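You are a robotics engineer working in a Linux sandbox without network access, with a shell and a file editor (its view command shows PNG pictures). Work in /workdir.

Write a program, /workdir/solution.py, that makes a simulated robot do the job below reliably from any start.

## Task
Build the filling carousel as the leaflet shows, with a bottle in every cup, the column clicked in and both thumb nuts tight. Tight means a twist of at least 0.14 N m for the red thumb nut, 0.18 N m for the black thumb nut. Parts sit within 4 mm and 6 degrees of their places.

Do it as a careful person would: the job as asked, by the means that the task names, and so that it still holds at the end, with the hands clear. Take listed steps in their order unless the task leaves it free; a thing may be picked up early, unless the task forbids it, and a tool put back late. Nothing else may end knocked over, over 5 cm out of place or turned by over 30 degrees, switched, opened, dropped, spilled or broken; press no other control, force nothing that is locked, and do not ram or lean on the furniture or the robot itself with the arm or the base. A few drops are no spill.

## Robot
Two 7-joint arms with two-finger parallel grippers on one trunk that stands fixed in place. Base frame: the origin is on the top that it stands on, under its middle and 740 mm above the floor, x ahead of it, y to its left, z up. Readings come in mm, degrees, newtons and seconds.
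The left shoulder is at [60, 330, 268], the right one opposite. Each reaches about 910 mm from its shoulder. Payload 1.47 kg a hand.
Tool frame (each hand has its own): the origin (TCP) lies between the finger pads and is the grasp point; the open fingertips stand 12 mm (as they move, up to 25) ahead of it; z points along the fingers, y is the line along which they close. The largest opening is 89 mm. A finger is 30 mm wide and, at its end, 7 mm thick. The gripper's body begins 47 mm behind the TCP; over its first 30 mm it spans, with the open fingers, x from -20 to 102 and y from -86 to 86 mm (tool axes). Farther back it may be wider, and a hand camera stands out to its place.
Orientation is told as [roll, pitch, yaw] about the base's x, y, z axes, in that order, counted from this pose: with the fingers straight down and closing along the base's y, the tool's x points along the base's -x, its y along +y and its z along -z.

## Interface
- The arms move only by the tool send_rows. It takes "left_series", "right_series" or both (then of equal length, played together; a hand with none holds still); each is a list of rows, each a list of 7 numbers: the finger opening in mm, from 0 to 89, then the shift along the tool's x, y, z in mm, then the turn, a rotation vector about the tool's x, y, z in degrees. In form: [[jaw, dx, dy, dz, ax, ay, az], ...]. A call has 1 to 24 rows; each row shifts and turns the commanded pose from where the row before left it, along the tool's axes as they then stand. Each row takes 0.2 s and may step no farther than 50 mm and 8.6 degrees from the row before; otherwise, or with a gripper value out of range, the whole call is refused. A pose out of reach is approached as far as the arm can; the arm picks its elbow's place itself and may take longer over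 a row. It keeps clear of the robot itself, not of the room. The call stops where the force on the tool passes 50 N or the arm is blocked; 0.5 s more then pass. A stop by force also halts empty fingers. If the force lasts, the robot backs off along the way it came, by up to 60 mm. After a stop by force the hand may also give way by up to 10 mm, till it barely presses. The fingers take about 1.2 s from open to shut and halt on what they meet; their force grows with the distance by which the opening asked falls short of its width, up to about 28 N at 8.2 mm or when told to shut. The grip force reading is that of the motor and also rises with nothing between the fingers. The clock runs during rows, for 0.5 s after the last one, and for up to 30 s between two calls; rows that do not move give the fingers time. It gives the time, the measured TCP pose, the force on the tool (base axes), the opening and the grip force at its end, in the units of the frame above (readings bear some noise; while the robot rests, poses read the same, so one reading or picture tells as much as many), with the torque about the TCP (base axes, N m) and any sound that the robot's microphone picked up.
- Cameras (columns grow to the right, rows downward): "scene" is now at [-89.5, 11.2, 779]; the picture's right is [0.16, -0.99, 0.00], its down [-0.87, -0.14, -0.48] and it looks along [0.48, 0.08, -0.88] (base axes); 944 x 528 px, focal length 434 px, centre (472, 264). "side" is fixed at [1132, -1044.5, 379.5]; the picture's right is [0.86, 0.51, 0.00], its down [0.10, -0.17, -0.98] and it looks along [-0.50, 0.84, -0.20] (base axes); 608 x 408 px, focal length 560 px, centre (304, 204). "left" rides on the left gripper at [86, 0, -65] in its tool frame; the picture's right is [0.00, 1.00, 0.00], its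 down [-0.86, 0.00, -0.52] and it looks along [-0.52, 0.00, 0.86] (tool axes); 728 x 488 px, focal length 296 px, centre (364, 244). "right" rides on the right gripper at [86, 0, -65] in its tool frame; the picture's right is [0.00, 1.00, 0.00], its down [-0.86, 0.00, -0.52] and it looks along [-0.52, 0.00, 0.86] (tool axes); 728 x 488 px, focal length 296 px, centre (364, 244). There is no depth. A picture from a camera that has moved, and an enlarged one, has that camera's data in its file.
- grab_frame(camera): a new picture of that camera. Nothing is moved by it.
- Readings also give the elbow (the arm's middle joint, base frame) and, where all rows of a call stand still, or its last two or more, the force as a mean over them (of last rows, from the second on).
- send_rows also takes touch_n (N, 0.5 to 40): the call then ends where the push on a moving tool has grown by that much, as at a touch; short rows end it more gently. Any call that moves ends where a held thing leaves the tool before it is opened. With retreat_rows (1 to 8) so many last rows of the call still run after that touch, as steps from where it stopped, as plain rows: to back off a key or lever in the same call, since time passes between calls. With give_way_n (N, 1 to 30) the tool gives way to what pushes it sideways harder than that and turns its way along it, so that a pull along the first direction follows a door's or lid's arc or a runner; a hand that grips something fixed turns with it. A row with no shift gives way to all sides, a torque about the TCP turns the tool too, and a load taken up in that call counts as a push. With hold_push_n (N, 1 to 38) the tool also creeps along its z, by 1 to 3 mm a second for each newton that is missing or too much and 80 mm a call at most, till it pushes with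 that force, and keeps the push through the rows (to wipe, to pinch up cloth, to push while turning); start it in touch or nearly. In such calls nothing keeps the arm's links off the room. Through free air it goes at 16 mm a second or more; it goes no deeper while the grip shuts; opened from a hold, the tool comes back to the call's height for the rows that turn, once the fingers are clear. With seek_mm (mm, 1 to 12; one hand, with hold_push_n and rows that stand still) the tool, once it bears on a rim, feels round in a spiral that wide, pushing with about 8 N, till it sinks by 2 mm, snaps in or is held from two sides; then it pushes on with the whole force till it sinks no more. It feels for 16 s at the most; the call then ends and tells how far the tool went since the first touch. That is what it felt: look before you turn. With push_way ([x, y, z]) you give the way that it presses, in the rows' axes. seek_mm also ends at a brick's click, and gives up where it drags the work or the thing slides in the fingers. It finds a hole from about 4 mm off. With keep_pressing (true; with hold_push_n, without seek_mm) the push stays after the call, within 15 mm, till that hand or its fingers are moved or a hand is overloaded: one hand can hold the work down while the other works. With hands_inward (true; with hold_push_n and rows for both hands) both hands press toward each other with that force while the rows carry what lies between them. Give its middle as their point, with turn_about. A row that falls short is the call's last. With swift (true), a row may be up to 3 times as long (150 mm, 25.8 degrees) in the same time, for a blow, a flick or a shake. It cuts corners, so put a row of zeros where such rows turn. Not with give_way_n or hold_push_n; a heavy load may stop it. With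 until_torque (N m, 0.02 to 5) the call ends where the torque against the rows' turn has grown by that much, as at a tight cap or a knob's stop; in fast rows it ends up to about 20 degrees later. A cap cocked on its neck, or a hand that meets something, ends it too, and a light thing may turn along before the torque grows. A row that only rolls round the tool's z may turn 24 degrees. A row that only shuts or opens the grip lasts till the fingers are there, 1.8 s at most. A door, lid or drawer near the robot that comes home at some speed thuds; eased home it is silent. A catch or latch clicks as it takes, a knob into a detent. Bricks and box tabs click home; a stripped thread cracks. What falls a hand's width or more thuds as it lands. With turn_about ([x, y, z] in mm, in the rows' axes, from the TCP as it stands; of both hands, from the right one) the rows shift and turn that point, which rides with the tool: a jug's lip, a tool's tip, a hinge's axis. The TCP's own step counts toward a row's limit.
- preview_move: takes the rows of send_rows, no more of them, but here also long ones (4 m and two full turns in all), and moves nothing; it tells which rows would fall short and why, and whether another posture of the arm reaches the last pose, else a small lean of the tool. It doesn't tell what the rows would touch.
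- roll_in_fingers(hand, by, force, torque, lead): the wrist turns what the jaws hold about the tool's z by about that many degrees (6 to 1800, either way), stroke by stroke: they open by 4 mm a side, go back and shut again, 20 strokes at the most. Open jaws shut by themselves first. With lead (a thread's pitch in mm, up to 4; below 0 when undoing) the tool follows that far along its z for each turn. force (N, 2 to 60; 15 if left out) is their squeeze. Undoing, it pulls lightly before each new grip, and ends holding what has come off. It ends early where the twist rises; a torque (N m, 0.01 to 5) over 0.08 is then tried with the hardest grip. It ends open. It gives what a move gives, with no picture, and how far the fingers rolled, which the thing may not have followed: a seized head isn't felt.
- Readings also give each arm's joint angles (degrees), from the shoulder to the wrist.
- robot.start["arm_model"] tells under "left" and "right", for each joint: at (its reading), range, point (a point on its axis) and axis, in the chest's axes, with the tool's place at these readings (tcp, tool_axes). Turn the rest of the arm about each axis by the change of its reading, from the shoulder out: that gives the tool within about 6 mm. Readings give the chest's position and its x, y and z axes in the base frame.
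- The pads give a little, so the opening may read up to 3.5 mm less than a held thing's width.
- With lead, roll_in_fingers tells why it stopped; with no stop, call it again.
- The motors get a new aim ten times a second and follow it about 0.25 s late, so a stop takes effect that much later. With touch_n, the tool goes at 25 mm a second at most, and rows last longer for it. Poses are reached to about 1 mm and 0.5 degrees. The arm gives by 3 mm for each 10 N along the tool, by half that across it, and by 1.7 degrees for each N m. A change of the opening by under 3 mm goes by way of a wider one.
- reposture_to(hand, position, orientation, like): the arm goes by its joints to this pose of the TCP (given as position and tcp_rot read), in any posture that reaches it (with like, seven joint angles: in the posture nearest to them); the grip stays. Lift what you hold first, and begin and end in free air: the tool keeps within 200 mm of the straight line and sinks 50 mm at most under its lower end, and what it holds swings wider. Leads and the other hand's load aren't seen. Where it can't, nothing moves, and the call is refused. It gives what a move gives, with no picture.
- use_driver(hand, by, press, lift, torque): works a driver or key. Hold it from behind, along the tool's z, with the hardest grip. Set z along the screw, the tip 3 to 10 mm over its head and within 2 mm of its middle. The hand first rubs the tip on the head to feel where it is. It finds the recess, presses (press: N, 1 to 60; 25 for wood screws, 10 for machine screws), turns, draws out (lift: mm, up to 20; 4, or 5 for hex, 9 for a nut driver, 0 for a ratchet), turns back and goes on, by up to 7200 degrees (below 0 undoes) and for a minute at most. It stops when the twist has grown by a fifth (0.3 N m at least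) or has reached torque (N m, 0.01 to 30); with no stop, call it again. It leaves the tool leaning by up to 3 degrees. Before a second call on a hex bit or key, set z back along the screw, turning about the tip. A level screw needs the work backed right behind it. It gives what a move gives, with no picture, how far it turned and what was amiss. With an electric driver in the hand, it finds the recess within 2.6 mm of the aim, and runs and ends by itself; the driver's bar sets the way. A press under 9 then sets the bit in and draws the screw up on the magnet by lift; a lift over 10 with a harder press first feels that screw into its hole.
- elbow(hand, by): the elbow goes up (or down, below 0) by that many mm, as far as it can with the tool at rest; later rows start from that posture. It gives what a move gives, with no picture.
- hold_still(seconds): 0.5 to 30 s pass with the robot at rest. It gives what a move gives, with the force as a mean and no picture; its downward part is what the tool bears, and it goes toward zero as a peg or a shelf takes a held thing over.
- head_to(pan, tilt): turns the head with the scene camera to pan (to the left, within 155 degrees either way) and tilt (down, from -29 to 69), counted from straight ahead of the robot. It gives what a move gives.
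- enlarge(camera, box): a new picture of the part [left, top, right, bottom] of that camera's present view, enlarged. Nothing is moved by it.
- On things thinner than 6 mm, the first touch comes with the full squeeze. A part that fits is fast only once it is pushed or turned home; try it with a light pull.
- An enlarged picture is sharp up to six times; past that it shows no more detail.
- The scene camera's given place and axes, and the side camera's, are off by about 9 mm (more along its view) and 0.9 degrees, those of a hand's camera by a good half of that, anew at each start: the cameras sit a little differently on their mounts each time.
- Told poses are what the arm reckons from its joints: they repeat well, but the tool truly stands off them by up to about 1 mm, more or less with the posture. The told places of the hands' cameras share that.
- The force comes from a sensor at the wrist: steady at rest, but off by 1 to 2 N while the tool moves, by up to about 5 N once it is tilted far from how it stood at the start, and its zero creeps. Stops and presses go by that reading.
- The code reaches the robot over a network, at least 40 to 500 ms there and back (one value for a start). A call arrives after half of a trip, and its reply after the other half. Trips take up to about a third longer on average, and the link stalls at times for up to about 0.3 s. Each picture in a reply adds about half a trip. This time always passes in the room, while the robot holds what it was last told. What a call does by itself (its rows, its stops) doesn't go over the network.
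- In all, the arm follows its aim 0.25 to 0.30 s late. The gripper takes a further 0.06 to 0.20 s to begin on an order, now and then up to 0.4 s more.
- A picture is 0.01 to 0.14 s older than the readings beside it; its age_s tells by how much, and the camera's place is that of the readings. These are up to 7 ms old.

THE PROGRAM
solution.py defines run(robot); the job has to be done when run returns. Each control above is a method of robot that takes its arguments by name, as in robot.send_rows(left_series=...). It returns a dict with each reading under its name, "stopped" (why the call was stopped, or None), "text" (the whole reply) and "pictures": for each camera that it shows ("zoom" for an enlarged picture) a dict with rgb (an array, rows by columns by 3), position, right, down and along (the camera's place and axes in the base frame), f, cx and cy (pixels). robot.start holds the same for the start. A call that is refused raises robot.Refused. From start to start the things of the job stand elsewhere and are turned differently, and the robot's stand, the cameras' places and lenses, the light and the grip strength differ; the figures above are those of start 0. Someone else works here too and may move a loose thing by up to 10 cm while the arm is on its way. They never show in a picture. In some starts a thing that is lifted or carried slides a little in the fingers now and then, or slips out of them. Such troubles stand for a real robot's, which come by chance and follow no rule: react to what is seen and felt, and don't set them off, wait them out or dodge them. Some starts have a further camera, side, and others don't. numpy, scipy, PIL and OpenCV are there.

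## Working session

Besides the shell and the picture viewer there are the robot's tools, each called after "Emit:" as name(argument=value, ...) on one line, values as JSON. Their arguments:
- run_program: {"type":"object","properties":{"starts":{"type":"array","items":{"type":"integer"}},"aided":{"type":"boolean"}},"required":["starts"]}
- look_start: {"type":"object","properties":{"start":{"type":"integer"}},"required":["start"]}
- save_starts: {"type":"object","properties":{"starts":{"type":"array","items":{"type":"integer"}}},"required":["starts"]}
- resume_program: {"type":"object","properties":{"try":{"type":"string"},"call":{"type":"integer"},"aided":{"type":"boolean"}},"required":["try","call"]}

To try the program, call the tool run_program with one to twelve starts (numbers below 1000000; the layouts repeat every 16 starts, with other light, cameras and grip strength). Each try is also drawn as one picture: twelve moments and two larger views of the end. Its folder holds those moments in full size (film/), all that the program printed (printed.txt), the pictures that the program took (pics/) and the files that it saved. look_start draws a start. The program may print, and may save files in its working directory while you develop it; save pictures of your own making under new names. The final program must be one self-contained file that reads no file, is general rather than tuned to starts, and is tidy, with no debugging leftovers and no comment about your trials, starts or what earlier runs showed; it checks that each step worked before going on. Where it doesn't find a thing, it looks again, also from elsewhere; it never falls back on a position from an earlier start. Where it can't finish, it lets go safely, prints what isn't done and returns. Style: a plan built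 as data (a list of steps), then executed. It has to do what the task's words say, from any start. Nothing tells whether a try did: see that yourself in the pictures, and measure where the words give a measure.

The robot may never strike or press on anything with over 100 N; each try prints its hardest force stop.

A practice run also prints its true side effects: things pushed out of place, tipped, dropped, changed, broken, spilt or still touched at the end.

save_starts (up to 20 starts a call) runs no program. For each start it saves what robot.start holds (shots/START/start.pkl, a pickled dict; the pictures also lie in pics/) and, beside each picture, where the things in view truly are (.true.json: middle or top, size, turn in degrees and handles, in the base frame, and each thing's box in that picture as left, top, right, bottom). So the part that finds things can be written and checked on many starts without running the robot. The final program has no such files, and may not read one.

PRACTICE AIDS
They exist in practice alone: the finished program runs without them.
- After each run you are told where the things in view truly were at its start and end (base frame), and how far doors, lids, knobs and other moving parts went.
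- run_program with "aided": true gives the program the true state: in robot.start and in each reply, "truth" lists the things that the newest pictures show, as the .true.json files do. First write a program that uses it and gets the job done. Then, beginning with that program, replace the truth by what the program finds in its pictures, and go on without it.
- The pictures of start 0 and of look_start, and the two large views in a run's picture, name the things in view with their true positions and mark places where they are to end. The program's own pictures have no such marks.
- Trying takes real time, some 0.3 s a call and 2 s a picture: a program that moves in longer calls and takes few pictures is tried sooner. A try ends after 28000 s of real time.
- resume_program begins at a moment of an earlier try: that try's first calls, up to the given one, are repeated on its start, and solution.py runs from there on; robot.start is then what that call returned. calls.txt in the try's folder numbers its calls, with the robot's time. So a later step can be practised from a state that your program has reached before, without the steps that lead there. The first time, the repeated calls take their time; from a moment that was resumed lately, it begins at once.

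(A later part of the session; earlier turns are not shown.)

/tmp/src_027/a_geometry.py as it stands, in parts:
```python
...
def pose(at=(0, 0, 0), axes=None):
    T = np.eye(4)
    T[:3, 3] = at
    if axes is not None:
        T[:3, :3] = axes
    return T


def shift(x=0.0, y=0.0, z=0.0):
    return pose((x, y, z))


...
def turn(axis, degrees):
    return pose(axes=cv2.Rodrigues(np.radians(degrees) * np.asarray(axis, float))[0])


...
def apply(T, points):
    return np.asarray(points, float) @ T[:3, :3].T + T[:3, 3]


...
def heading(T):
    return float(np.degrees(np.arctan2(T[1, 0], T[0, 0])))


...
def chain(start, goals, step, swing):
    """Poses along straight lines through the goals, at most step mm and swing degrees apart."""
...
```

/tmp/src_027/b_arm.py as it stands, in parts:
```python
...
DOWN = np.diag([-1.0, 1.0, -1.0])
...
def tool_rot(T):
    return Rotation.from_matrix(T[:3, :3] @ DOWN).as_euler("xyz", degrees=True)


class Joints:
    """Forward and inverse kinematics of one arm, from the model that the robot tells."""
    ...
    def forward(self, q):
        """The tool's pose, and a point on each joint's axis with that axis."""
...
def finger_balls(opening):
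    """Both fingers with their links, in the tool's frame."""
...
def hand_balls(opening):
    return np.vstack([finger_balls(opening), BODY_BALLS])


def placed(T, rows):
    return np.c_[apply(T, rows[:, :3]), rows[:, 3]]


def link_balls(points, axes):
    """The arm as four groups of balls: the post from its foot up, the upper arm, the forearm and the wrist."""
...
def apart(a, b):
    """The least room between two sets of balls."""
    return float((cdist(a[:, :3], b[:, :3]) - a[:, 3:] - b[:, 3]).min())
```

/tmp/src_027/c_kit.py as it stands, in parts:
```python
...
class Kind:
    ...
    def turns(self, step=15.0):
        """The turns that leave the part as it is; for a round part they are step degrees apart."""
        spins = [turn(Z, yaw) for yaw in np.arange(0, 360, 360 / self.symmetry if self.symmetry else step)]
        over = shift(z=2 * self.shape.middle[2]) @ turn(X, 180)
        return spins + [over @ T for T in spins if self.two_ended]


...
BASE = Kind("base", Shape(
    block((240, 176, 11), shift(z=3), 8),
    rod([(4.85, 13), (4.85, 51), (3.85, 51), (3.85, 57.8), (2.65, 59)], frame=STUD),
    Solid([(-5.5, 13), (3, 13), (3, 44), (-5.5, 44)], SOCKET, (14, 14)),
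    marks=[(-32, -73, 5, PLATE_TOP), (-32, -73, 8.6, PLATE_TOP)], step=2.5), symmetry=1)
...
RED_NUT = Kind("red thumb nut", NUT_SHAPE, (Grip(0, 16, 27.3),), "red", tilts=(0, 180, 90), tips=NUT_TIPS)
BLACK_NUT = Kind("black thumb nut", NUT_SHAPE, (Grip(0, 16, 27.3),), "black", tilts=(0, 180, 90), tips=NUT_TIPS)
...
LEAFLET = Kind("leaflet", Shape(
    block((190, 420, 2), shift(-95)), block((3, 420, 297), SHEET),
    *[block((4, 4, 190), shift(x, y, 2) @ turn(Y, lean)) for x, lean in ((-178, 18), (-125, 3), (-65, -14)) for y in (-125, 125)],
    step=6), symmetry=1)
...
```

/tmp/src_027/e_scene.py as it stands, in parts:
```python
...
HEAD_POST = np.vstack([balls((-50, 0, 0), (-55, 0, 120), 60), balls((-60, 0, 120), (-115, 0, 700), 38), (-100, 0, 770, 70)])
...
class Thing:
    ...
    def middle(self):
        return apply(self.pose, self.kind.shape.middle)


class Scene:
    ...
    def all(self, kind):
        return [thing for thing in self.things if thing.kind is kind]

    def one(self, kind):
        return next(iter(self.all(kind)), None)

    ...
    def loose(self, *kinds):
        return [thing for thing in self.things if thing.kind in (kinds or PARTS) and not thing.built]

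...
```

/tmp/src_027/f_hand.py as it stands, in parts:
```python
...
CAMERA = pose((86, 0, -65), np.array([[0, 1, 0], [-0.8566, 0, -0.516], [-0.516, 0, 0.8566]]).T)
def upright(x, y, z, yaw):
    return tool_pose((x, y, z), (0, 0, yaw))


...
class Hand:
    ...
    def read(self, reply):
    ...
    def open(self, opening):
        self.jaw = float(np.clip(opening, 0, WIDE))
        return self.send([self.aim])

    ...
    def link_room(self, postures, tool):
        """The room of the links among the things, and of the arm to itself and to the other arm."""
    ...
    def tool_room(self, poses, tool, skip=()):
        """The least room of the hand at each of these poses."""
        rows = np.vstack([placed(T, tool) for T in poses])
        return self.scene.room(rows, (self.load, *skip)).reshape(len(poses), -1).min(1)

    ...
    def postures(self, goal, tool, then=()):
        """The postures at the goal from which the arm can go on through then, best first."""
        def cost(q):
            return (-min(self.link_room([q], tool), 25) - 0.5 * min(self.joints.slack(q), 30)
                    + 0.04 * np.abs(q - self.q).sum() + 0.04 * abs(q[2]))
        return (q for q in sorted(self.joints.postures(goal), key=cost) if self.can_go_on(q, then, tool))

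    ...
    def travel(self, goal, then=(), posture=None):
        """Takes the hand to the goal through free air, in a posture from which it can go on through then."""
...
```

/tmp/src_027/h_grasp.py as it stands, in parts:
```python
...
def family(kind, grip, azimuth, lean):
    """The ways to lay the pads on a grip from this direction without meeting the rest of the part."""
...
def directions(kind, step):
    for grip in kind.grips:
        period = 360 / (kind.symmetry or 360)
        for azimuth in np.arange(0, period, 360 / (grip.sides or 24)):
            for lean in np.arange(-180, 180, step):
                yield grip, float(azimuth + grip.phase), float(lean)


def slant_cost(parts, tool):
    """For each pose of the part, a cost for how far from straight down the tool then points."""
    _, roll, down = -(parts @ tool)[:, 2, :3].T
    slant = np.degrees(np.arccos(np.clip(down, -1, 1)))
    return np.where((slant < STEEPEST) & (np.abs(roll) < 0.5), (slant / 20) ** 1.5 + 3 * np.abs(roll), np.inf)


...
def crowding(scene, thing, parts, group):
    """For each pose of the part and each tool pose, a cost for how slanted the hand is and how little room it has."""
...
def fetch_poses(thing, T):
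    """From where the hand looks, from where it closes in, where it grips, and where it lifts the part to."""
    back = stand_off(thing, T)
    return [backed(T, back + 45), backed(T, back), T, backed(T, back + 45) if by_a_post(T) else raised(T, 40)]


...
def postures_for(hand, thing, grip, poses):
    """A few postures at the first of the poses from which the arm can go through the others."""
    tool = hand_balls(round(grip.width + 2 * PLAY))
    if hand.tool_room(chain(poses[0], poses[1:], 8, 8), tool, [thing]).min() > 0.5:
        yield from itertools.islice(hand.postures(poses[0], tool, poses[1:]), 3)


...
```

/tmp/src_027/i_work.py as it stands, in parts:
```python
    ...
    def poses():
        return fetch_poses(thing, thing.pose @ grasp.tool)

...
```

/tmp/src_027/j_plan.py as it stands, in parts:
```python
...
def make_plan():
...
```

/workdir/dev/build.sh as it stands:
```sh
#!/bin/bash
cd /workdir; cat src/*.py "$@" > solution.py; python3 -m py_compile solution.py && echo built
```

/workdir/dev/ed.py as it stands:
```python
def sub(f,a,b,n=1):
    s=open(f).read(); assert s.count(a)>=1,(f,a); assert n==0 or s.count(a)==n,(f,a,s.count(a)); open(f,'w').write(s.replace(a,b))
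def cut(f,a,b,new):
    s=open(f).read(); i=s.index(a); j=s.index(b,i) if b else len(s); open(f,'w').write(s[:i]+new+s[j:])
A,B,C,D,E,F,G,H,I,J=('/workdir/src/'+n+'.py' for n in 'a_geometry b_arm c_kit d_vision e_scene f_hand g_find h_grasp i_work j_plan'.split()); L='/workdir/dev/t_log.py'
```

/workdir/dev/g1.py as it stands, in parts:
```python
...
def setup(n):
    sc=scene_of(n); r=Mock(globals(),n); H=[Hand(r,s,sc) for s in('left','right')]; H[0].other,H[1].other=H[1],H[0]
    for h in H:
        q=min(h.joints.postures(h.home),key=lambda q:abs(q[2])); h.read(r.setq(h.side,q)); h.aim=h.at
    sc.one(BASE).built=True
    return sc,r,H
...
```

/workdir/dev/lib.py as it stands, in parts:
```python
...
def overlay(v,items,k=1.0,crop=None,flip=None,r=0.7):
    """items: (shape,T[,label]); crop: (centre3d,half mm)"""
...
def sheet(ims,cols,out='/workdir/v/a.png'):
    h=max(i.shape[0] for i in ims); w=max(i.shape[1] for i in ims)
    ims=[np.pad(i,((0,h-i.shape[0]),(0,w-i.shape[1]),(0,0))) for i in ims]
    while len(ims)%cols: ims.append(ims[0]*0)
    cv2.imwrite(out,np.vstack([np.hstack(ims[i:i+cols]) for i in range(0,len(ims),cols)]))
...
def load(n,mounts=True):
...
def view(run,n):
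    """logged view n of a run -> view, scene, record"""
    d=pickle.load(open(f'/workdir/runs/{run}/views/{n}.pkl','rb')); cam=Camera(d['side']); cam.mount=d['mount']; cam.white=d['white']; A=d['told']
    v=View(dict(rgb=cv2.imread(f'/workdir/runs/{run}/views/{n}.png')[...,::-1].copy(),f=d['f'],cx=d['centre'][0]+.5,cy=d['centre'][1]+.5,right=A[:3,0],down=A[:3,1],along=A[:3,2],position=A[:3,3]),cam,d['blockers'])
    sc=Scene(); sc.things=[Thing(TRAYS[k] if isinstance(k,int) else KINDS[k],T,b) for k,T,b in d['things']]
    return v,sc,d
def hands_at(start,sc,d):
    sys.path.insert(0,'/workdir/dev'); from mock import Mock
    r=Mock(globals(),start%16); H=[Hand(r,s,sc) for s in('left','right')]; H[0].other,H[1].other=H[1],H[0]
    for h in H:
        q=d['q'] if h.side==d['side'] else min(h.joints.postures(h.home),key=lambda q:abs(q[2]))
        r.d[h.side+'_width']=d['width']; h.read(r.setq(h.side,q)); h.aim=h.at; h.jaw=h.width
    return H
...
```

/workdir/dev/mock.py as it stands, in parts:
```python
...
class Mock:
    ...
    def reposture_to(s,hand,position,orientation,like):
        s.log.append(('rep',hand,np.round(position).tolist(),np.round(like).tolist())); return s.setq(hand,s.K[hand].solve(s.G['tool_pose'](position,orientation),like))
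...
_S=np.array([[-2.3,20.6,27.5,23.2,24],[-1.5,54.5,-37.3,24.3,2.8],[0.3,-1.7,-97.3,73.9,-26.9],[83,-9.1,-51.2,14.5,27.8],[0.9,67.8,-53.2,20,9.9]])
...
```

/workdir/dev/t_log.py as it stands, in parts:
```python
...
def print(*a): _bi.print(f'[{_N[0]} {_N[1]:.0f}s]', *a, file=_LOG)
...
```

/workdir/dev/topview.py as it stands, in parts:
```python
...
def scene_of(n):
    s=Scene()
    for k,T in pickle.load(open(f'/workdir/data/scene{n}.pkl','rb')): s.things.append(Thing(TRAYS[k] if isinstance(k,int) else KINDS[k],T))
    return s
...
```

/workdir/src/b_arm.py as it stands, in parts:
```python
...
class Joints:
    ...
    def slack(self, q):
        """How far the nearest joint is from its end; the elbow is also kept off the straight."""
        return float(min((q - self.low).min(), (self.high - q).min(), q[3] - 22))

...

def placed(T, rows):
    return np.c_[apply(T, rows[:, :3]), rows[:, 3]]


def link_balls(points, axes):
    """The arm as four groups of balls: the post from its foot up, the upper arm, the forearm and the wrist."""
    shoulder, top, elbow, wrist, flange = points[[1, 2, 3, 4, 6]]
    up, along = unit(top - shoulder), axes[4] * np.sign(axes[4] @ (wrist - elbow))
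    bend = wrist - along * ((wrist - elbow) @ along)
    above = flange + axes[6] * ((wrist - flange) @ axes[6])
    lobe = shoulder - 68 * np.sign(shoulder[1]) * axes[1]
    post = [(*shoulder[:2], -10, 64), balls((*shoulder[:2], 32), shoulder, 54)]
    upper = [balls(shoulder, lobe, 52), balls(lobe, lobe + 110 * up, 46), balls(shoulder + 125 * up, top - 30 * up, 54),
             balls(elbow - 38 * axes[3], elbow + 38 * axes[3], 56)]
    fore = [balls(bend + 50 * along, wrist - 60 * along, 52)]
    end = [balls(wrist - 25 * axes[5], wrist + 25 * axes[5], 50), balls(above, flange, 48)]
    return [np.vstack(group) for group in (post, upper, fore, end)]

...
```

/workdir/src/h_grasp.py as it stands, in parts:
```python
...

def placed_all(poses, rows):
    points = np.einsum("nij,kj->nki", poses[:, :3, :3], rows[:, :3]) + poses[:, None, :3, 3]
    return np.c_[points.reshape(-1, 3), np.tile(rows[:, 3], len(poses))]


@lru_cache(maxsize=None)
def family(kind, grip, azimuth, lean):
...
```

```bash
cd /workdir && ls runs/027_start17 | head; sed -n 160,175p runs/027_start17/calls.txt | cut -c1-200; cat runs/027_start17/printed.txt | cut -c1-300 | head; cat > /tmp/a.py <<'E'
exec(open('/workdir/dev/topview.py').read().split("if __name__")[0])
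for n in range(16):
    sc=scene_of(n); L=sc.one(LEAFLET).pose
    near=[(t.kind.name,t.middle.round().tolist()) for t in sc.loose() if t.middle[0]<260 and t.kind is not RED_NUT]
    print(n,'leaflet',L[:2,3].round(),round(heading(L),1),'base',sc.one(BASE).pose[:2,3].round(),'red',sc.one(RED_NUT).middle.round(),'black',sc.one(BLACK_NUT).middle.round(),near)
E
OMP_NUM_THREADS=1 python3 /tmp/a.py; cat dev/topview.py
```

```text
calls.txt
film
film.png
log.txt
pics
printed.txt
solution.py
views
160 443.6 s send_rows
161 443.8 s grab_frame
162 444.1 s enlarge
163 447.1 s reposture_to
164 447.3 s grab_frame
165 447.6 s enlarge
166 450.3 s reposture_to
167 450.4 s enlarge
168 454.6 s send_rows
169 454.7 s enlarge
170 456.6 s reposture_to
171 456.8 s enlarge
172 459.9 s reposture_to
173 485.4 s reposture_to
174 487.7 s reposture_to
175 503.5 s send_rows
calls 339 sim 1425 cpu 1299 real 2276 MB 706
0 leaflet [258.  39.] -0.5 base [433.  64.] red [ 130. -207.    8.] black [ 533. -111.    8.] [('bottle', [199.0, 503.0, 39.0]), ('bottle', [216.0, 324.0, 40.0])]
1 leaflet [265. -61.] 1.2 base [386. -40.] red [ 198. -334.    8.] black [ 542. -175.    8.] [('bottle', [135.0, 228.0, 41.0])]
2 leaflet [260.  52.] -0.1 base [418.  29.] red [ 326. -429.    8.] black [ 404. -186.   12.] [('bottle', [205.0, 482.0, 40.0]), ('bottle', [218.0, 306.0, 40.0])]
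3 leaflet [257.  15.] 0.1 base [414.  36.] red [ 429. -159.   12.] black [294. -74.   8.] [('bottle', [196.0, 276.0, 40.0]), ('bottle', [177.0, 334.0, 40.0])]
4 leaflet [258.  36.] -0.0 base [414.  36.] red [ 506. -435.    8.] black [ 248. -271.    8.] [('black thumb nut', [248.0, -271.0, 8.0]), ('bottle', [212.0, 362.0, 40.0]), ('bottle', [207.0, 430.0, 40.0])]
5 leaflet [255.  35.] 0.3 base [378.  52.] red [ 369. -218.   12.] black [ 152. -225.    8.] [('black thumb nut', [152.0, -225.0, 8.0]), ('bottle', [184.0, 450.0, 40.0])]
6 leaflet [261.  38.] 0.1 base [478.  55.] red [ 214. -315.    8.] black [ 338. -454.    8.] [('bottle', [195.0, 466.0, 40.0]), ('bottle', [197.0, 346.0, 40.0])]
7 leaflet [261.  37.] -0.2 base [393.  52.] red [ 158. -264.    8.] black [ 220. -230.    8.] [('strainer', [236.0, 314.0, 9.0]), ('black thumb nut', [220.0, -230.0, 8.0]), ('bottle', [190.0, 403.0, 40.0])]
8 leaflet [259. -12.] 0.1 base [392.  -1.] red [ 403. -210.   12.] black [ 550. -112.    8.] [('funnel arm', [216.0, 344.0, 14.0]), ('bottle', [161.0, 246.0, 40.0])]
9 leaflet [260.  36.] -0.1 base [412. -12.] red [ 186. -231.    8.] black [ 202. -292.    8.] [('black thumb nut', [202.0, -292.0, 8.0])]
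10 leaflet [266. -61.] 1.1 base [451. -63.] red [ 205. -353.    9.] black [ 297. -151.    8.] []
11 leaflet [254.  30.] 0.0 base [378.  53.] red [ 386. -379.    8.] black [ 313. -427.    8.] [('bottle', [246.0, 285.0, 40.0])]
12 leaflet [265. -57.] 1.4 base [394. -60.] red [ 397. -255.   12.] black [ 566. -119.    8.] [('bottle', [218.0, 202.0, 40.0]), ('bottle', [230.0, 299.0, 40.0])]
13 leaflet [261.   6.] 0.8 base [453.  35.] red [ 448. -171.   12.] black [ 386. -162.   12.] [('strainer', [170.0, 426.0, 10.0]), ('index pin', [228.0, -259.0, 22.0]), ('bottle', [257.0, 487.0, 40.0]), ('bottle', [211.0, 277.0, 40.0])]
14 leaflet [259. -10.] 0.1 base [512.  12.] red [ 233. -296.    8.] black [ 482. -263.   12.] [('bottle', [229.0, 267.0, 40.0])]
15 leaflet [258.  37.] 0.8 base [389.  54.] red [ 415. -442.    8.] black [ 395. -260.   12.] [('spacer tube', [111.0, -215.0, 35.0]), ('bottle', [209.0, 510.0, 40.0])]
exec(open('/workdir/dev/lib.py').read())
KINDS={k.name:k for k in (*PARTS,BASE,LEAFLET)}
def scene_of(n):
    s=Scene()
    for k,T in pickle.load(open(f'/workdir/data/scene{n}.pkl','rb')): s.things.append(Thing(TRAYS[k] if isinstance(k,int) else KINDS[k],T))
    return s
COL={'red':(0,0,255),'orange':(0,140,255),'yellow':(0,220,220),'green':(0,170,0),'teal':(170,170,0),'blue':(255,60,0),'purple':(200,0,160),'cream':(120,170,200),'black':(0,0,0),'metal':(90,90,90),'glass':(160,160,120),None:(200,200,200)}
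def top(s,k=0.4,label=''):
    im=np.full((int(700*k),int(1240*k),3),255,np.uint8)
    f=lambda P:np.c_[(620-P[:,1])*k,(680-P[:,0])*k].astype(int)
    for t in s.things:
        for u in f(apply(t.pose,t.kind.shape.skin)): cv2.circle(im,tuple(u),0,COL[t.kind.colour],-1)
    for y in (330,-330): cv2.circle(im,tuple(f(np.array([[60,y]]))[0]),int(54*k),(0,0,0),1)
    cv2.putText(im,label,(3,14),0,0.5,(0,0,0),1); im[-1]=0; im[:,-1]=0
    return im
if __name__=='__main__': sheet([top(scene_of(n),label=str(n)) for n in range(16)],4)
```

```bash
cd /workdir && cat > /tmp/a.py <<'E'
exec(open('/workdir/dev/lib.py').read())
for n in (167,169,171):
    v,sc,d=view('027_start17',n); H=hands_at(17,sc,d); h=H[1]
    T,pts,ax=h.joints.forward(h.q); B=link_balls(pts,ax)
    print(n,d['at'][:3,3],h.q,[round((b[:,0]-b[:,3]).min()) for b in B])
p=np.array([115,-302,8.]); T=upright(0,0,0,-240); goal=shift(*(p-apply(T@CAMERA,360*Z)))@T; print(goal[:3,3])
h.robot.log.clear(); q0=h.q.copy(); h.travel(goal); print(h.robot.log)
q1=h.q
for s in np.linspace(0,1,11):
    q=q0+(q1-q0)*s; T,pts,ax=h.joints.forward(q); B=link_balls(pts,ax); print(round(s,1),T[:3,3],q.round(),[round((b[:,0]-b[:,3]).min()) for b in B], B[1][(B[1][:,0]-B[1][:,3]).argmin()])
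E
OMP_NUM_THREADS=1 python3 /tmp/a.py; grep -l "wall" runs/*/printed.txt; grep -h "leant" runs/*/log.txt | cut -c1-150 | head; ls runs/027_start17/film
```

```text
167 [ 201.  -253.1  251.4] [ 69.2 -77.4 -21.7 158.  -21.5  97.9  31.1] [-4, -108, -28, 92]
169 [ 214.8 -302.2  251.1] [ 56.1 -80.3 -23.7 157.8 -23.6 100.6  47. ] [-4, -163, -84, 95]
171 [ 201.6 -352.2  251.5] [ 64.1 -95.4 -27.6 156.1 -30.9 116.2  82. ] [-4, -135, -59, 85]
[ 164.88 -388.39  251.38]
[('rep', 'right', [165.0, -388.0, 251.0], [65.0, -107.0, -23.0, 155.0, -29.0, 129.0, 113.0])]
0.0 [ 201.7  -352.4   251.41] [ 64. -95. -28. 156. -31. 116.  82.] [-4, -135, -59, 85] [ -78.55 -593.79  304.24   56.  ]
0.1 [ 198.02 -355.82  251.96] [ 64. -97. -27. 156. -31. 117.  85.] [-4, -135, -60, 82] [ -78.72 -594.45  298.28   56.  ]
0.2 [ 194.33 -359.29  252.38] [ 64. -98. -27. 156. -30. 119.  88.] [-4, -135, -61, 78] [ -78.84 -595.01  292.3    56.  ]
0.3 [ 190.65 -362.81  252.69] [ 64. -99. -26. 156. -30. 120.  91.] [-4, -135, -62, 74] [ -78.9  -595.46  286.3    56.  ]
0.4 [ 186.96 -366.37  252.87] [  65. -100.  -26.  156.  -30.  121.   95.] [-4, -135, -63, 71] [ -78.91 -595.8   280.3    56.  ]
0.5 [ 183.27 -369.96  252.93] [  65. -101.  -25.  156.  -30.  123.   98.] [-4, -135, -64, 67] [ -78.87 -596.03  274.29   56.  ]
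0.6 [ 179.59 -373.59  252.86] [  65. -102.  -25.  156.  -30.  124.  101.] [-4, -135, -65, 64] [ -78.77 -596.15  268.27   56.  ]
0.7 [ 175.91 -377.25  252.67] [  65. -103.  -24.  156.  -29.  125.  104.] [-4, -135, -66, 60] [ -78.62 -596.17  262.24   56.  ]
0.8 [ 172.23 -380.94  252.36] [  65. -104.  -24.  156.  -29.  126.  107.] [-4, -134, -67, 56] [ -78.42 -596.08  256.22   56.  ]
0.9 [ 168.55 -384.65  251.92] [  65. -106.  -23.  155.  -29.  128.  110.] [-4, -134, -68, 53] [ -78.17 -595.87  250.2    56.  ]
1.0 [ 164.88 -388.39  251.35] [  65. -107.  -23.  155.  -29.  129.  113.] [-4, -134, -69, 49] [ -77.87 -595.56  244.18   56.  ]
[172 460s]    repo r  | the right upper arm leant on something, up to 107 N / hardest press of base, trunk or arm so far: 104 N / stops so far: 1 / st
[207 706s]    repo r  | the right upper arm leant on something, up to 104 N / hardest press of base, trunk or arm so far: 104 N / stops so far: 2 / st
[242 937s]    repo r  | the right upper arm leant on something, up to 101 N / hardest press of base, trunk or arm so far: 104 N / stops so far: 3 / st
[283 1164s]    repo r  | the right upper arm leant on something, up to 107 N / hardest press of base, trunk or arm so far: 105 N / stops so far: 4 / s
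[324 1389s]    repo r  | the right upper arm leant on something, up to 102 N / hardest press of base, trunk or arm so far: 105 N / stops so far: 5 / s
00_0s.png
01_42s.png
02_72s.png
03_137s.png
04_196s.png
05_267s.png
06_436s.png
07_566s.png
08_841s.png
09_1203s.png
10_1343s.png
11_1560s.png
```

```bash
cd /workdir && cat > /tmp/a.py <<'E'
exec(open('/workdir/dev/lib.py').read())
ims=[]
for n in (117,167,169,171):
    v,sc,d=view('027_start17',n); ims.append(overlay(v,[],k=0.85))
sheet(ims,2)
E
OMP_NUM_THREADS=1 python3 /tmp/a.py
```

```text
(no output)
```

View /workdir/v/a.png

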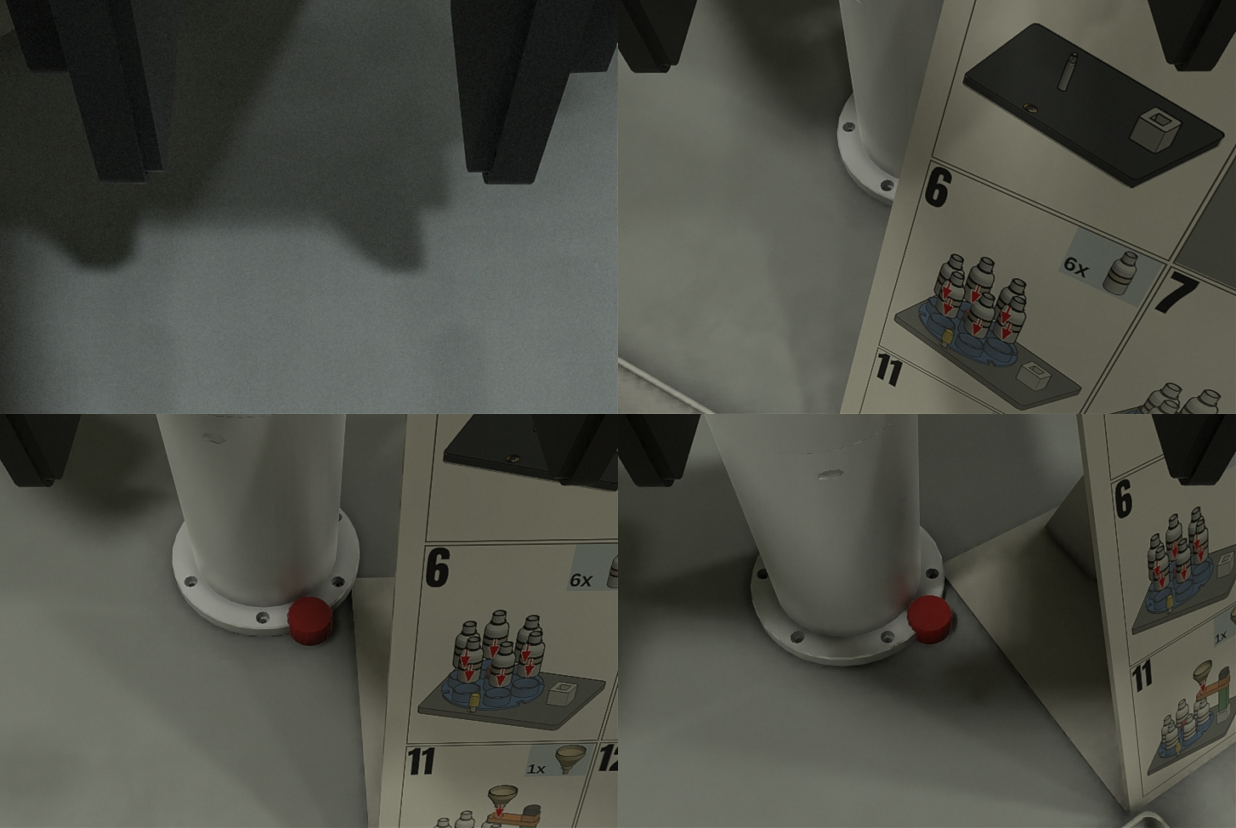

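```bash
cd /workdir && cat > dev/t_x.py <<'E'

def run(robot):
    import pickle
    np.set_printoptions(precision=1, suppress=True, linewidth=200)
    st = dict(robot.start)
    st['arm_model'] = pickle.load(open('/workdir/shots/1/start.pkl','rb'))['arm_model'] if 'arm_model' not in st else st['arm_model']
    print('keys', [k for k in st], st['arm_model']['right']['at'], st['right_joint angles'])
    s0 = pickle.load(open('/workdir/shots/1/start.pkl','rb'))
    K = Joints(s0, 'right'); q0 = np.array(st['right_joint angles']); q1 = np.array([65., -107, -23, 155, -29, 129, 113])
    for s in (0.2, 0.4, 0.6, 0.8, 1.0):
        q = q0 + (q1 - q0) * s; T = K.forward(q)[0]
        try: r = robot.reposture_to(hand='right', position=T[:3, 3].tolist(), orientation=tool_rot(T).tolist(), like=q.tolist())
        except robot.Refused as e: print('refused', e); break
        got = np.array(r['right_joint angles']); B = link_balls(*K.forward(got)[1:])
        print(s, q, got, r['right_elbow'], [round((b[:, 0] - b[:, 3]).min()) for b in B], r['stopped'])
        if r['stopped']: break
E
dev/build.sh dev/t_x.py
```

```text
built
```

Emit:
resume_program(try="027_start17", call=171)

```text
start 17: the program ran to its end; ended at 463 s after 4 calls; force stops 0; side effects: none; picture: runs/028_start17/film.png
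truly, at the start (base frame, mm): carousel base middle [386.0, -39.0, 30.0], turned 94.0 degrees; thrust ring middle [389.0, -453.0, 16.0], turned 93.0 degrees; turntable middle [530.0, -422.0, 27.0], turned -75.0 degrees; index pin middle [562.0, -119.0, 22.0], turned -40.0 degrees; ruled bottle middle [390.0, 169.0, 44.0], turned -79.0 degrees; ruled bottle middle [294.0, 252.0, 44.0], turned 4.0 degrees; ruled bottle middle [488.0, 422.0, 40.0], turned 10.0 degrees; ruled bottle middle [606.0, 190.0, 40.0], turned 98.0 degrees; ruled bottle middle [328.0, 125.0, 44.0], turned 16.0 degrees; ruled bottle middle [135.0, 228.0, 40.0], turned -13.0 degrees; spacer tube middle [572.0, -60.0, 35.0], turned -96.0 degrees; funnel arm middle [540.0, 206.0, 27.0], turned 90.0 degrees; collar funnel middle [548.0, 294.0, 33.0], turned -82.0 degrees; strainer middle [374.0, 370.0, 9.0], turned -67.0 degrees; dust lid middle [469.0, 280.0, 17.0], turned -20.0 degrees; square column middle [314.0, -377.0, 22.0], turned -7.0 degrees
truly, at the end (base frame, mm): carousel base middle [386.0, -39.0, 30.0], turned 94.0 degrees; thrust ring middle [388.0, -71.0, 17.0], turned 93.0 degrees; turntable middle [388.0, -71.0, 34.0], turned -147.0 degrees; index pin middle [562.0, -119.0, 22.0], turned -40.0 degrees; ruled bottle middle [390.0, 169.0, 44.0], turned -79.0 degrees; ruled bottle middle [294.0, 252.0, 44.0], turned 4.0 degrees; ruled bottle middle [488.0, 422.0, 40.0], turned 10.0 degrees; ruled bottle middle [606.0, 190.0, 40.0], turned 98.0 degrees; ruled bottle middle [328.0, 125.0, 44.0], turned 16.0 degrees; ruled bottle middle [135.0, 228.0, 40.0], turned -13.0 degrees; spacer tube middle [572.0, -60.0, 35.0], turned -96.0 degrees; funnel arm middle [540.0, 206.0,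 27.0], turned 90.0 degrees; collar funnel middle [548.0, 294.0, 33.0], turned -82.0 degrees; strainer middle [374.0, 370.0, 9.0], turned -67.0 degrees; dust lid middle [469.0, 280.0, 17.0], turned -20.0 degrees; square column middle [314.0, -377.0, 22.0], turned -59.0 degrees
keys ['stopped', 'text', 'time_s', 'left_position', 'left_tcp_rot', 'left_force', 'left_moment', 'left_width', 'left_grasp_force', 'left_joint angles', 'left_elbow', 'right_position', 'right_tcp_rot', 'right_force', 'right_moment', 'right_width', 'right_grasp_force', 'right_joint angles', 'right_elbow', 'chest position', 'chest axes', 'head pan, tilt', '2.30 times; it has an f, cx and cy of its own', 'pictures', 'arm_model'] [66.02, -19.24, -36.91, 119.98, -11.71, 75.91, -146.31] [64.0, -95.3, -27.5, 156.2, -30.8, 116.2, 82.0]
0.2 [ 64.2 -97.6 -26.6 156.  -30.4 118.8  88.2] [ 58.3 -95.  -26.2 156.6 -29.2 115.7  83.3] [-76.0, -593.9, 290.1] [-4, -162, -90, 74] None
0.4 [  64.4 -100.   -25.7  155.7  -30.1  121.3   94.4] [ 58.4 -97.3 -25.6 156.4 -29.2 118.2  89.1] [-76.2, -594.9, 277.9] [-4, -162, -92, 67] None
0.6 [  64.6 -102.3  -24.8  155.5  -29.7  123.9  100.6] [ 49.4 -95.9 -24.6 157.1 -27.5 116.4  87. ] [-116.0, -569.0, 286.0] [-4, -200, -135, 55] None
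0.8 [  64.8 -104.7  -23.9  155.2  -29.4  126.4  106.8] [ 51.6 -97.1 -25.2 157.  -27.7 116.9  88.5] [-107.1, -575.9, 279.2] [-4, -191, -125, 57] stopped (right hand): the arm was blocked (upper arm on something outside); the commanded pose is now the measured one
```

```bash
cd /workdir && cat > /tmp/a.py <<'E'
exec(open('/workdir/dev/lib.py').read())
K=Joints(pickle.load(open('/workdir/shots/1/start.pkl','rb')),'right')
def rep(q,w=89):
    T,p,a=K.forward(np.array(q,float)); post,up,fore,wr=link_balls(p,a); h=placed(T,hand_balls(w))
    print(np.array(q),T[:3,3].round(),{k:round(apart(x,y)) for k,(x,y) in dict(hp=(h,post),wp=(wr,post),fp=(fore,post),hu=(h,up),wu=(wr,up),hf=(h,fore)).items()},'elbow z',round(p[3][2]))
for q in ([69.2,-77.4,-21.7,158,-21.5,97.9,31.1],[56.1,-80.3,-23.7,157.8,-23.6,100.6,47],[64.0,-95.3,-27.5,156.2,-30.8,116.2,82.0],[64.2,-97.6,-26.6,156,-30.4,118.8,88.2],[58.3,-95,-26.2,156.6,-29.2,115.7,83.3],[64.4,-100,-25.7,155.7,-30.1,121.3,94.4],[58.4,-97.3,-25.6,156.4,-29.2,118.2,89.1],[64.6,-102.3,-24.8,155.5,-29.7,123.9,100.6],[49.4,-95.9,-24.6,157.1,-27.5,116.4,87]): rep(q)
print(K.low,K.high)
E
OMP_NUM_THREADS=1 python3 /tmp/a.py
```

```text
[ 69.2 -77.4 -21.7 158.  -21.5  97.9  31.1] [ 201. -253.  251.] {'hp': 62, 'wp': 107, 'fp': 130, 'hu': 64, 'wu': 109, 'hf': 61} elbow z 380
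[ 56.1 -80.3 -23.7 157.8 -23.6 100.6  47. ] [ 215. -302.  251.] {'hp': 60, 'wp': 104, 'fp': 131, 'hu': 62, 'wu': 106, 'hf': 59} elbow z 365
[ 64.  -95.3 -27.5 156.2 -30.8 116.2  82. ] [ 201. -352.  251.] {'hp': 50, 'wp': 93, 'fp': 138, 'hu': 52, 'wu': 95, 'hf': 47} elbow z 287
[ 64.2 -97.6 -26.6 156.  -30.4 118.8  88.2] [ 194. -360.  252.] {'hp': 47, 'wp': 90, 'fp': 139, 'hu': 49, 'wu': 92, 'hf': 45} elbow z 276
[ 58.3 -95.  -26.2 156.6 -29.2 115.7  83.3] [ 194. -360.  252.] {'hp': 47, 'wp': 90, 'fp': 136, 'hu': 49, 'wu': 92, 'hf': 48} elbow z 289
[  64.4 -100.   -25.7  155.7  -30.1  121.3   94.4] [ 187. -367.  254.] {'hp': 45, 'wp': 87, 'fp': 140, 'hu': 47, 'wu': 89, 'hf': 43} elbow z 264
[ 58.4 -97.3 -25.6 156.4 -29.2 118.2  89.1] [ 187. -367.  253.] {'hp': 45, 'wp': 87, 'fp': 137, 'hu': 47, 'wu': 89, 'hf': 46} elbow z 278
[  64.6 -102.3  -24.8  155.5  -29.7  123.9  100.6] [ 180. -375.  254.] {'hp': 43, 'wp': 84, 'fp': 141, 'hu': 45, 'wu': 86, 'hf': 41} elbow z 252
[ 49.4 -95.9 -24.6 157.1 -27.5 116.4  87. ] [ 180. -375.  253.] {'hp': 43, 'wp': 84, 'fp': 134, 'hu': 45, 'wu': 86, 'hf': 47} elbow z 285
[-175. -116. -175.   -3. -175.  -95. -175.] [175. 118. 175. 181. 175. 178. 175.]
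```

```bash
cd /workdir && cat > /tmp/a.py <<'E'
exec(open('/workdir/dev/lib.py').read())
st=pickle.load(open('/workdir/shots/1/start.pkl','rb')); KK={s:Joints(st,s) for s in('left','right')}
rows=[]
for f in glob.glob('/workdir/runs/*/views/*.pkl'):
    d=pickle.load(open(f,'rb'))
    if 'q' not in d: continue
    K=KK[d['side']]; T,p,a=K.forward(d['q']); post,up,fore,wr=link_balls(p,a); h=placed(T,hand_balls(round(d['width'])))
    rows.append([apart(x,y) for x,y in ((h,post),(wr,post),(fore,post),(h,up),(wr,up),(h,fore))]+[p[3][2],-d['q'][5],-d['q'][3],min((b[:,0]-b[:,3]).min() for b in (up,fore))])
R=np.array(rows); print(len(R))
for k,n in enumerate('hp wp fp hu wu hf elbowz -q6 -q4 minx'.split()): print(n,np.unique(R[:,k].round())[:14])
E
OMP_NUM_THREADS=1 python3 /tmp/a.py
```

```text
2032
hp [26. 27. 29. 30. 37. 38. 41. 42. 44. 45. 46. 47. 49. 50.]
wp [62. 63. 67. 70. 73. 74. 75. 77. 79. 81. 82. 86. 87. 89.]
fp [68. 69. 71. 73. 74. 75. 77. 81. 82. 84. 86. 87. 89. 92.]
hu [37. 40. 42. 43. 46. 47. 52. 53. 56. 57. 61. 62. 63. 64.]
wu [64. 65. 69. 72. 75. 76. 77. 79. 81. 83. 84. 88. 89. 91.]
hf [42. 45. 46. 47. 48. 49. 51. 53. 54. 55. 56. 58. 59. 60.]
elbowz [253. 268. 273. 286. 287. 288. 290. 292. 293. 295. 300. 304. 306. 310.]
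-q6 [-123. -122. -120. -119. -118. -117. -116. -115. -114. -112. -109. -108. -107. -106.]
-q4 [-171. -170. -169. -168. -167. -166. -165. -164. -163. -162. -161. -160. -159. -158.]
minx [-165. -163. -162. -160. -157. -155. -154. -153. -152. -151. -150. -149. -148. -147.]
```

```bash
cd /workdir && cat > dev/g6.py <<'E'
# candidates near a post: g6.py layout KIND [x,y,yaw]
import sys; _a=sys.argv; sys.argv=['x']; __name__='x'
exec(open('/workdir/dev/g1.py').read())
from mock import _S
sc,r,H=setup(int(_a[1])); kind=globals()[_a[2]]; t=min(sc.all(kind),key=lambda t:t.middle[0])
if len(_a)>3: p=[float(x) for x in _a[3].split(',')]; t.pose=shift(*p[:2],0)@turn(Z,p[2])
for st in make_plan():
    if st.kind is kind: break
    u=max(sc.loose(st.kind),key=lambda t:t.middle[0]); u.pose=sc.one(st.onto).pose@st.seat; u.built=True
P=np.array([(60,y,z,R) for y in(-330,330) for z,R in((59.7,65.6),(125.4,61.5))])
def clear(T,jaw):
    C=np.vstack([np.c_[_S[:,0],k*(_S[:,1]+_S[:,4]/20*(jaw-34)/2),_S[:,2],_S[:,3]] for k in(1,-1)]); return apart(placed(T,C),P)
starts=np.array([t.pose@T for T in kind.turns(7.5)]); out=[]
for d in directions(kind,7.5):
    tool=turn(Z,d[1])@turn(Y,d[2])@pose(axes=DOWN)
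    if not np.isfinite(slant_cost(starts,tool).min()): continue
    g=family(kind,*d)
    if not len(g.tools): continue
    c=crowding(sc,t,starts,g)
    for i in range(len(starts)):
        ks=np.flatnonzero(np.isfinite(c[i]))
        if len(ks):
            cl=[clear(starts[i]@g.tools[k],g.grip.width+7) for k in ks]; k=ks[np.argmax(cl)]; out.append((max(cl),c[i,k]+g.costs[k],g.grip,starts[i]@g.tools[k]))
out.sort(key=lambda o:-o[0]); seen=[]
for cl,c,grip,T in out:
    if any(np.abs(T-U).max()<0.2 for U in seen) or cl<-8: continue
    seen.append(T); res=[]
    for h in H:
        ps=fetch_poses(t,T); tool=hand_balls(round(grip.width+7))
        if h.tool_room(chain(ps[0],ps[1:],8,8),tool,[t]).min()<=0.5: res.append('path'); continue
        qs=h.joints.postures(T); best=max([h.link_room([q],tool) for q in qs],default=-99)
        res.append(f"{len(qs)}/{best:.0f}/{len(list(postures_for(h,t,grip,ps)))}")
    print(round(cl),round(c,1),grip.width,'tcp',T[:3,3].round(),'back',-T[:3,2],'cam',T[:3,0],res)
    if len(seen)>40: break
E
OMP_NUM_THREADS=1 python3 dev/g6.py 15 TUBE 111,-217,-82
```

```text
32 10.2 28.5 tcp [ 104. -199.   37.] back [-0.24  0.56  0.79] cam [ 0.31 -0.73  0.61] ['14/-18/0', '10/-2/0']
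31 8.3 28.5 tcp [ 105. -202.   34.] back [-0.2   0.46  0.87] cam [-0.34  0.8  -0.5 ] ['15/-10/0', '17/-4/0']
31 12.9 28.5 tcp [ 104. -199.   32.] back [-0.24  0.56  0.79] cam [-0.31  0.73 -0.61] ['12/-13/0', '16/4/0']
30 10.1 28.5 tcp [ 104. -201.   45.] back [-0.15  0.35  0.92] cam [-0.36  0.85 -0.38] ['path', 'path']
29 15.4 31.3 tcp [  98. -200.   30.] back [-0.44  0.56  0.71] cam [ 0.44 -0.56  0.71] ['14/-15/0', '3/-15/0']
27 15.9 31.3 tcp [  99. -202.   27.] back [-0.49  0.63  0.61] cam [ 0.37 -0.48  0.79] ['15/-41/0', '6/-41/0']
26 7.4 28.5 tcp [ 105. -202.   64.] back [-0.2   0.46  0.87] cam [ 0.34 -0.8   0.5 ] ['path', 'path']
25 12.5 31.3 tcp [  99. -202.   42.] back [-0.37  0.48  0.79] cam [ 0.49 -0.63  0.61] ['17/-27/0', '10/13/0']
24 14.2 28.5 tcp [ 103. -197.   65.] back [-0.28  0.65  0.71] cam [ 0.28 -0.65  0.71] ['12/-26/0', '7/10/0']
24 15.7 31.3 tcp [  98. -200.   30.] back [-0.53  0.68  0.5 ] cam [ 0.31 -0.39  0.87] ['14/-72/0', '7/-72/0']
23 14.9 31.3 tcp [  99. -202.   37.] back [-0.37  0.48  0.79] cam [-0.49  0.63 -0.61] ['17/-27/0', '15/13/0']
22 16.2 31.3 tcp [  98. -200.   40.] back [-0.44  0.56  0.71] cam [-0.44  0.56 -0.71] ['17/-15/0', '13/-14/0']
22 10.8 31.3 tcp [ 101. -204.   54.] back [-0.31  0.39  0.87] cam [ 0.53 -0.68  0.5 ] ['17/-20/0', '6/-12/0']
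22 12.7 31.3 tcp [ 100. -203.   70.] back [-0.24  0.3   0.92] cam [ 0.57 -0.73  0.38] ['17/-13/0', '3/2/0']
21 14.2 28.5 tcp [ 103. -197.   65.] back [-0.28  0.65  0.71] cam [-0.28  0.65 -0.71] ['15/-16/0', '15/10/0']
20 19.9 31.3 tcp [  97. -199.   37.] back [-0.57  0.73  0.38] cam [ 0.24 -0.3   0.92] ['12/-97/0', '9/-97/0']
20 13.4 28.5 tcp [ 104. -201.   65.] back [-0.15  0.35  0.92] cam [ 0.36 -0.85  0.38] ['path', 'path']
20 12.3 31.3 tcp [ 100. -203.   60.] back [-0.24  0.3   0.92] cam [-0.57  0.73 -0.38] ['path', 'path']
19 10.8 31.3 tcp [ 101. -204.   54.] back [-0.31  0.39  0.87] cam [-0.53  0.68 -0.5 ] ['16/-21/0', '9/-1/0']
18 21.9 32.3 tcp [  93. -203.   37.] back [-0.74  0.56  0.38] cam [ 0.31 -0.23  0.92] ['15/-57/0', '9/-48/0']
17 9.9 28.5 tcp [ 105. -204.   41.] back [-0.1   0.24  0.97] cam [-0.38  0.89 -0.26] ['path', 'path']
17 14.5 28.5 tcp [ 105. -203.   78.] back [-0.31  0.73  0.61] cam [ 0.24 -0.56  0.79] ['12/-27/0', '4/0/0']
16 19.7 32.3 tcp [  94. -204.   30.] back [-0.69  0.52  0.5 ] cam [ 0.4  -0.3   0.87] ['17/-37/0', '8/-38/0']
16 9.0 28.5 tcp [ 105. -204.   31.] back [-0.1   0.24  0.97] cam [ 0.38 -0.89  0.26] ['path', 'path']
16 18.5 31.3 tcp [  99. -202.   52.] back [-0.49  0.63  0.61] cam [-0.37  0.48 -0.79] ['17/-35/0', '15/-35/0']
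15 14.5 28.5 tcp [ 105. -203.   78.] back [-0.31  0.73  0.61] cam [-0.24  0.56 -0.79] ['15/-11/0', '14/-0/0']
14 18.5 32.3 tcp [  94. -204.   65.] back [-0.56  0.43  0.71] cam [ 0.56 -0.43  0.71] ['17/2/0', '9/2/0']
14 17.6 32.3 tcp [  95. -205.   57.] back [-0.63  0.48  0.61] cam [ 0.49 -0.37  0.79] ['17/-15/0', '7/-13/0']
13 17.0 31.3 tcp [  98. -200.   70.] back [-0.53  0.68  0.5 ] cam [-0.31  0.39 -0.87] ['17/-54/0', '14/-54/0']
13 18.5 32.3 tcp [  94. -204.   60.] back [-0.56  0.43  0.71] cam [-0.56  0.43 -0.71] ['17/1/0', '13/2/0']
13 16.7 32.3 tcp [  96. -206.   67.] back [-0.49  0.37  0.79] cam [ 0.63 -0.48  0.61] ['17/14/0', '7/24/0']
13 18.8 32.3 tcp [  95. -205.   57.] back [-0.63  0.48  0.61] cam [-0.49  0.37 -0.79] ['17/-15/0', '14/-13/0']
12 13.5 31.3 tcp [ 102. -206.   66.] back [-0.16  0.2   0.97] cam [-0.59  0.76 -0.26] ['path', 'path']
12 16.6 32.3 tcp [  96. -206.   67.] back [-0.49  0.37  0.79] cam [-0.63  0.48 -0.61] ['17/14/0', '11/24/0']
12 13.5 31.3 tcp [ 102. -206.   66.] back [-0.16  0.2   0.97] cam [ 0.59 -0.76  0.26] ['path', 'path']
11 21.0 32.3 tcp [  94. -204.   70.] back [-0.69  0.52  0.5 ] cam [-0.4   0.3  -0.87] ['16/-37/0', '15/-24/0']
7 15.0 32.3 tcp [  98. -207.   64.] back [-0.4   0.3   0.87] cam [-0.69  0.52 -0.5 ] ['17/-1/0', '2/11/0']
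7 14.8 32.3 tcp [  98. -207.   59.] back [-0.4   0.3   0.87] cam [ 0.69 -0.52  0.5 ] ['17/-4/0', '2/-2/0']
6 16.3 31.3 tcp [ 127. -223.   80.] back [ 0.8  -0.32  0.5 ] cam [-0.46  0.19  0.87] ['17/-4/0', '7/20/3']
6 16.8 31.3 tcp [ 128. -224.   77.] back [ 0.86 -0.35  0.38] cam [-0.35  0.14  0.92] ['13/-22/0', '8/23/3']
5 16.5 31.3 tcp [ 127. -223.   80.] back [ 0.8  -0.32  0.5 ] cam [ 0.46 -0.19 -0.87] ['17/-5/0', '17/20/3']
```

```bash
cd /workdir && cat > /tmp/a.py <<'E'
exec(open('/workdir/dev/lib.py').read())
st=pickle.load(open('/workdir/shots/1/start.pkl','rb')); KK={s:Joints(st,s) for s in('left','right')}
rows=[]
for f in glob.glob('/workdir/runs/02[5-7]*/views/*.pkl'):
    d=pickle.load(open(f,'rb'))
    K=KK[d['side']]; T,p,a=K.forward(d['q']); post,up,fore,wr=link_balls(p,a); h=placed(T,hand_balls(round(d['width'])))
    B=d['blockers']; n=len(finger_balls(d['width']))+len(post)+len(up)+len(fore); O=B[n+3:-len(HEAD_POST)]
    rows.append([apart(x,y) for x,y in ((h,O),(wr,O),(fore,O),(up,O),(h,HEAD_POST),(np.vstack([wr,fore,up]),HEAD_POST))])
R=np.array(rows); print(len(R))
for k,n in enumerate('hO wO fO uO hH lH'.split()): print(n,np.unique(R[:,k].round())[:14])
K=KK['right']
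for q6 in (60,80,90,100,110,120,130):
    out=[]
    for q7 in range(-180,180,30):
        T,p,a=K.forward(np.array([0,0,0,100,0,q6,q7.__float__()])); post,up,fore,wr=link_balls(p,a); out.append(round(apart(placed(T,hand_balls(89)),fore)))
    print(q6,out)
E
OMP_NUM_THREADS=1 python3 /tmp/a.py
```

```text
472
hO [ 28.  75. 120. 142. 149. 156. 159. 182. 183. 215. 216. 221. 225. 226.]
wO [ 33.  38. 113. 130. 142. 176. 177. 189. 194. 204. 249. 268. 270. 278.]
fO [ 88. 105. 232. 251. 257. 283. 290. 292. 301. 306. 308. 310. 312. 314.]
uO [277. 280. 285. 287. 288. 305. 324. 328. 358. 367. 378. 379. 380. 381.]
hH [196. 207. 208. 213. 230. 250. 253. 254. 255. 257. 258. 259. 260. 263.]
lH [105. 114. 120. 125. 129. 136. 138. 143. 146. 153. 154. 170. 171. 172.]
60 [77, 77, 77, 77, 77, 77, 77, 77, 77, 77, 77, 77]
80 [70, 70, 70, 70, 71, 71, 71, 71, 71, 71, 70, 70]
90 [65, 65, 65, 65, 65, 65, 65, 65, 65, 65, 65, 65]
100 [59, 59, 59, 59, 59, 59, 59, 59, 59, 59, 59, 59]
110 [52, 52, 52, 52, 52, 52, 52, 52, 52, 52, 52, 52]
120 [44, 44, 44, 44, 44, 44, 44, 44, 44, 44, 44, 44]
130 [35, 35, 35, 35, 35, 35, 35, 35, 35, 35, 35, 35]
```

```bash
cd /workdir && cat > /tmp/e.py <<'E'
exec(open('/workdir/dev/ed.py').read())
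sub(B,'''        """How far the nearest joint is from its end; the elbow is also kept off the straight."""
        return float(min((q - self.low).min(), (self.high - q).min(), q[3] - 22))''',
'''        """How far the nearest joint is from its end; the elbow is also kept off the straight, and the hand off the forearm."""
        return float(min((q - self.low).min(), (self.high - q).min(), q[3] - 22, 122 - q[5]))''')
sub(B,'''def placed(T, rows):
    return np.c_[apply(T, rows[:, :3]), rows[:, 3]]
''','''def placed(T, rows):
    return np.c_[apply(T, rows[:, :3]), rows[:, 3]]


def placed_all(poses, rows):
    points = np.einsum("nij,kj->nki", poses[:, :3, :3], rows[:, :3]) + poses[:, None, :3, 3]
    return np.c_[points.reshape(-1, 3), np.tile(rows[:, 3], len(poses))]


def post_room(poses, opening):
    """For each tool pose, how far the gripper is outside the berth that the robot gives the posts of its arms."""
    y = opening / 2
    half = np.array([(-2, 1.2 * y, 27.5, 23), (-1.5, 52 + 0.14 * y, -37, 24), (0, 0, -97, 74), (83, 0, -51, 20), (1, 59 + y / 2, -53, 20)])
    hand = placed_all(np.reshape(poses, (-1, 4, 4)), np.vstack([half, half * (1, -1, 1, 1)]))
    posts = np.array([(60, side, z, radius) for side in (-330, 330) for z, radius in ((60, 65.5), (125, 61.5), (190, 60))])
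    return (cdist(hand[:, :3], posts[:, :3]) - hand[:, 3:] - posts[:, 3]).reshape(-1, 60).min(1)
''')
sub(H,'''def placed_all(poses, rows):
    points = np.einsum("nij,kj->nki", poses[:, :3, :3], rows[:, :3]) + poses[:, None, :3, 3]
    return np.c_[points.reshape(-1, 3), np.tile(rows[:, 3], len(poses))]


''','')
E
python3 /tmp/e.py; ls runs/*/res.json; python3 - <<'E'
import pickle; d=pickle.load(open('/workdir/data/prev_in.pkl','rb')); print(type(d), len(d))
E
ls dev/*.py | xargs grep -l res.json; ls /tmp/*.py | xargs grep -l res.json
```

```text
runs/018_start0/res.json
<class 'list'> 500
dev/t_prev.py
```

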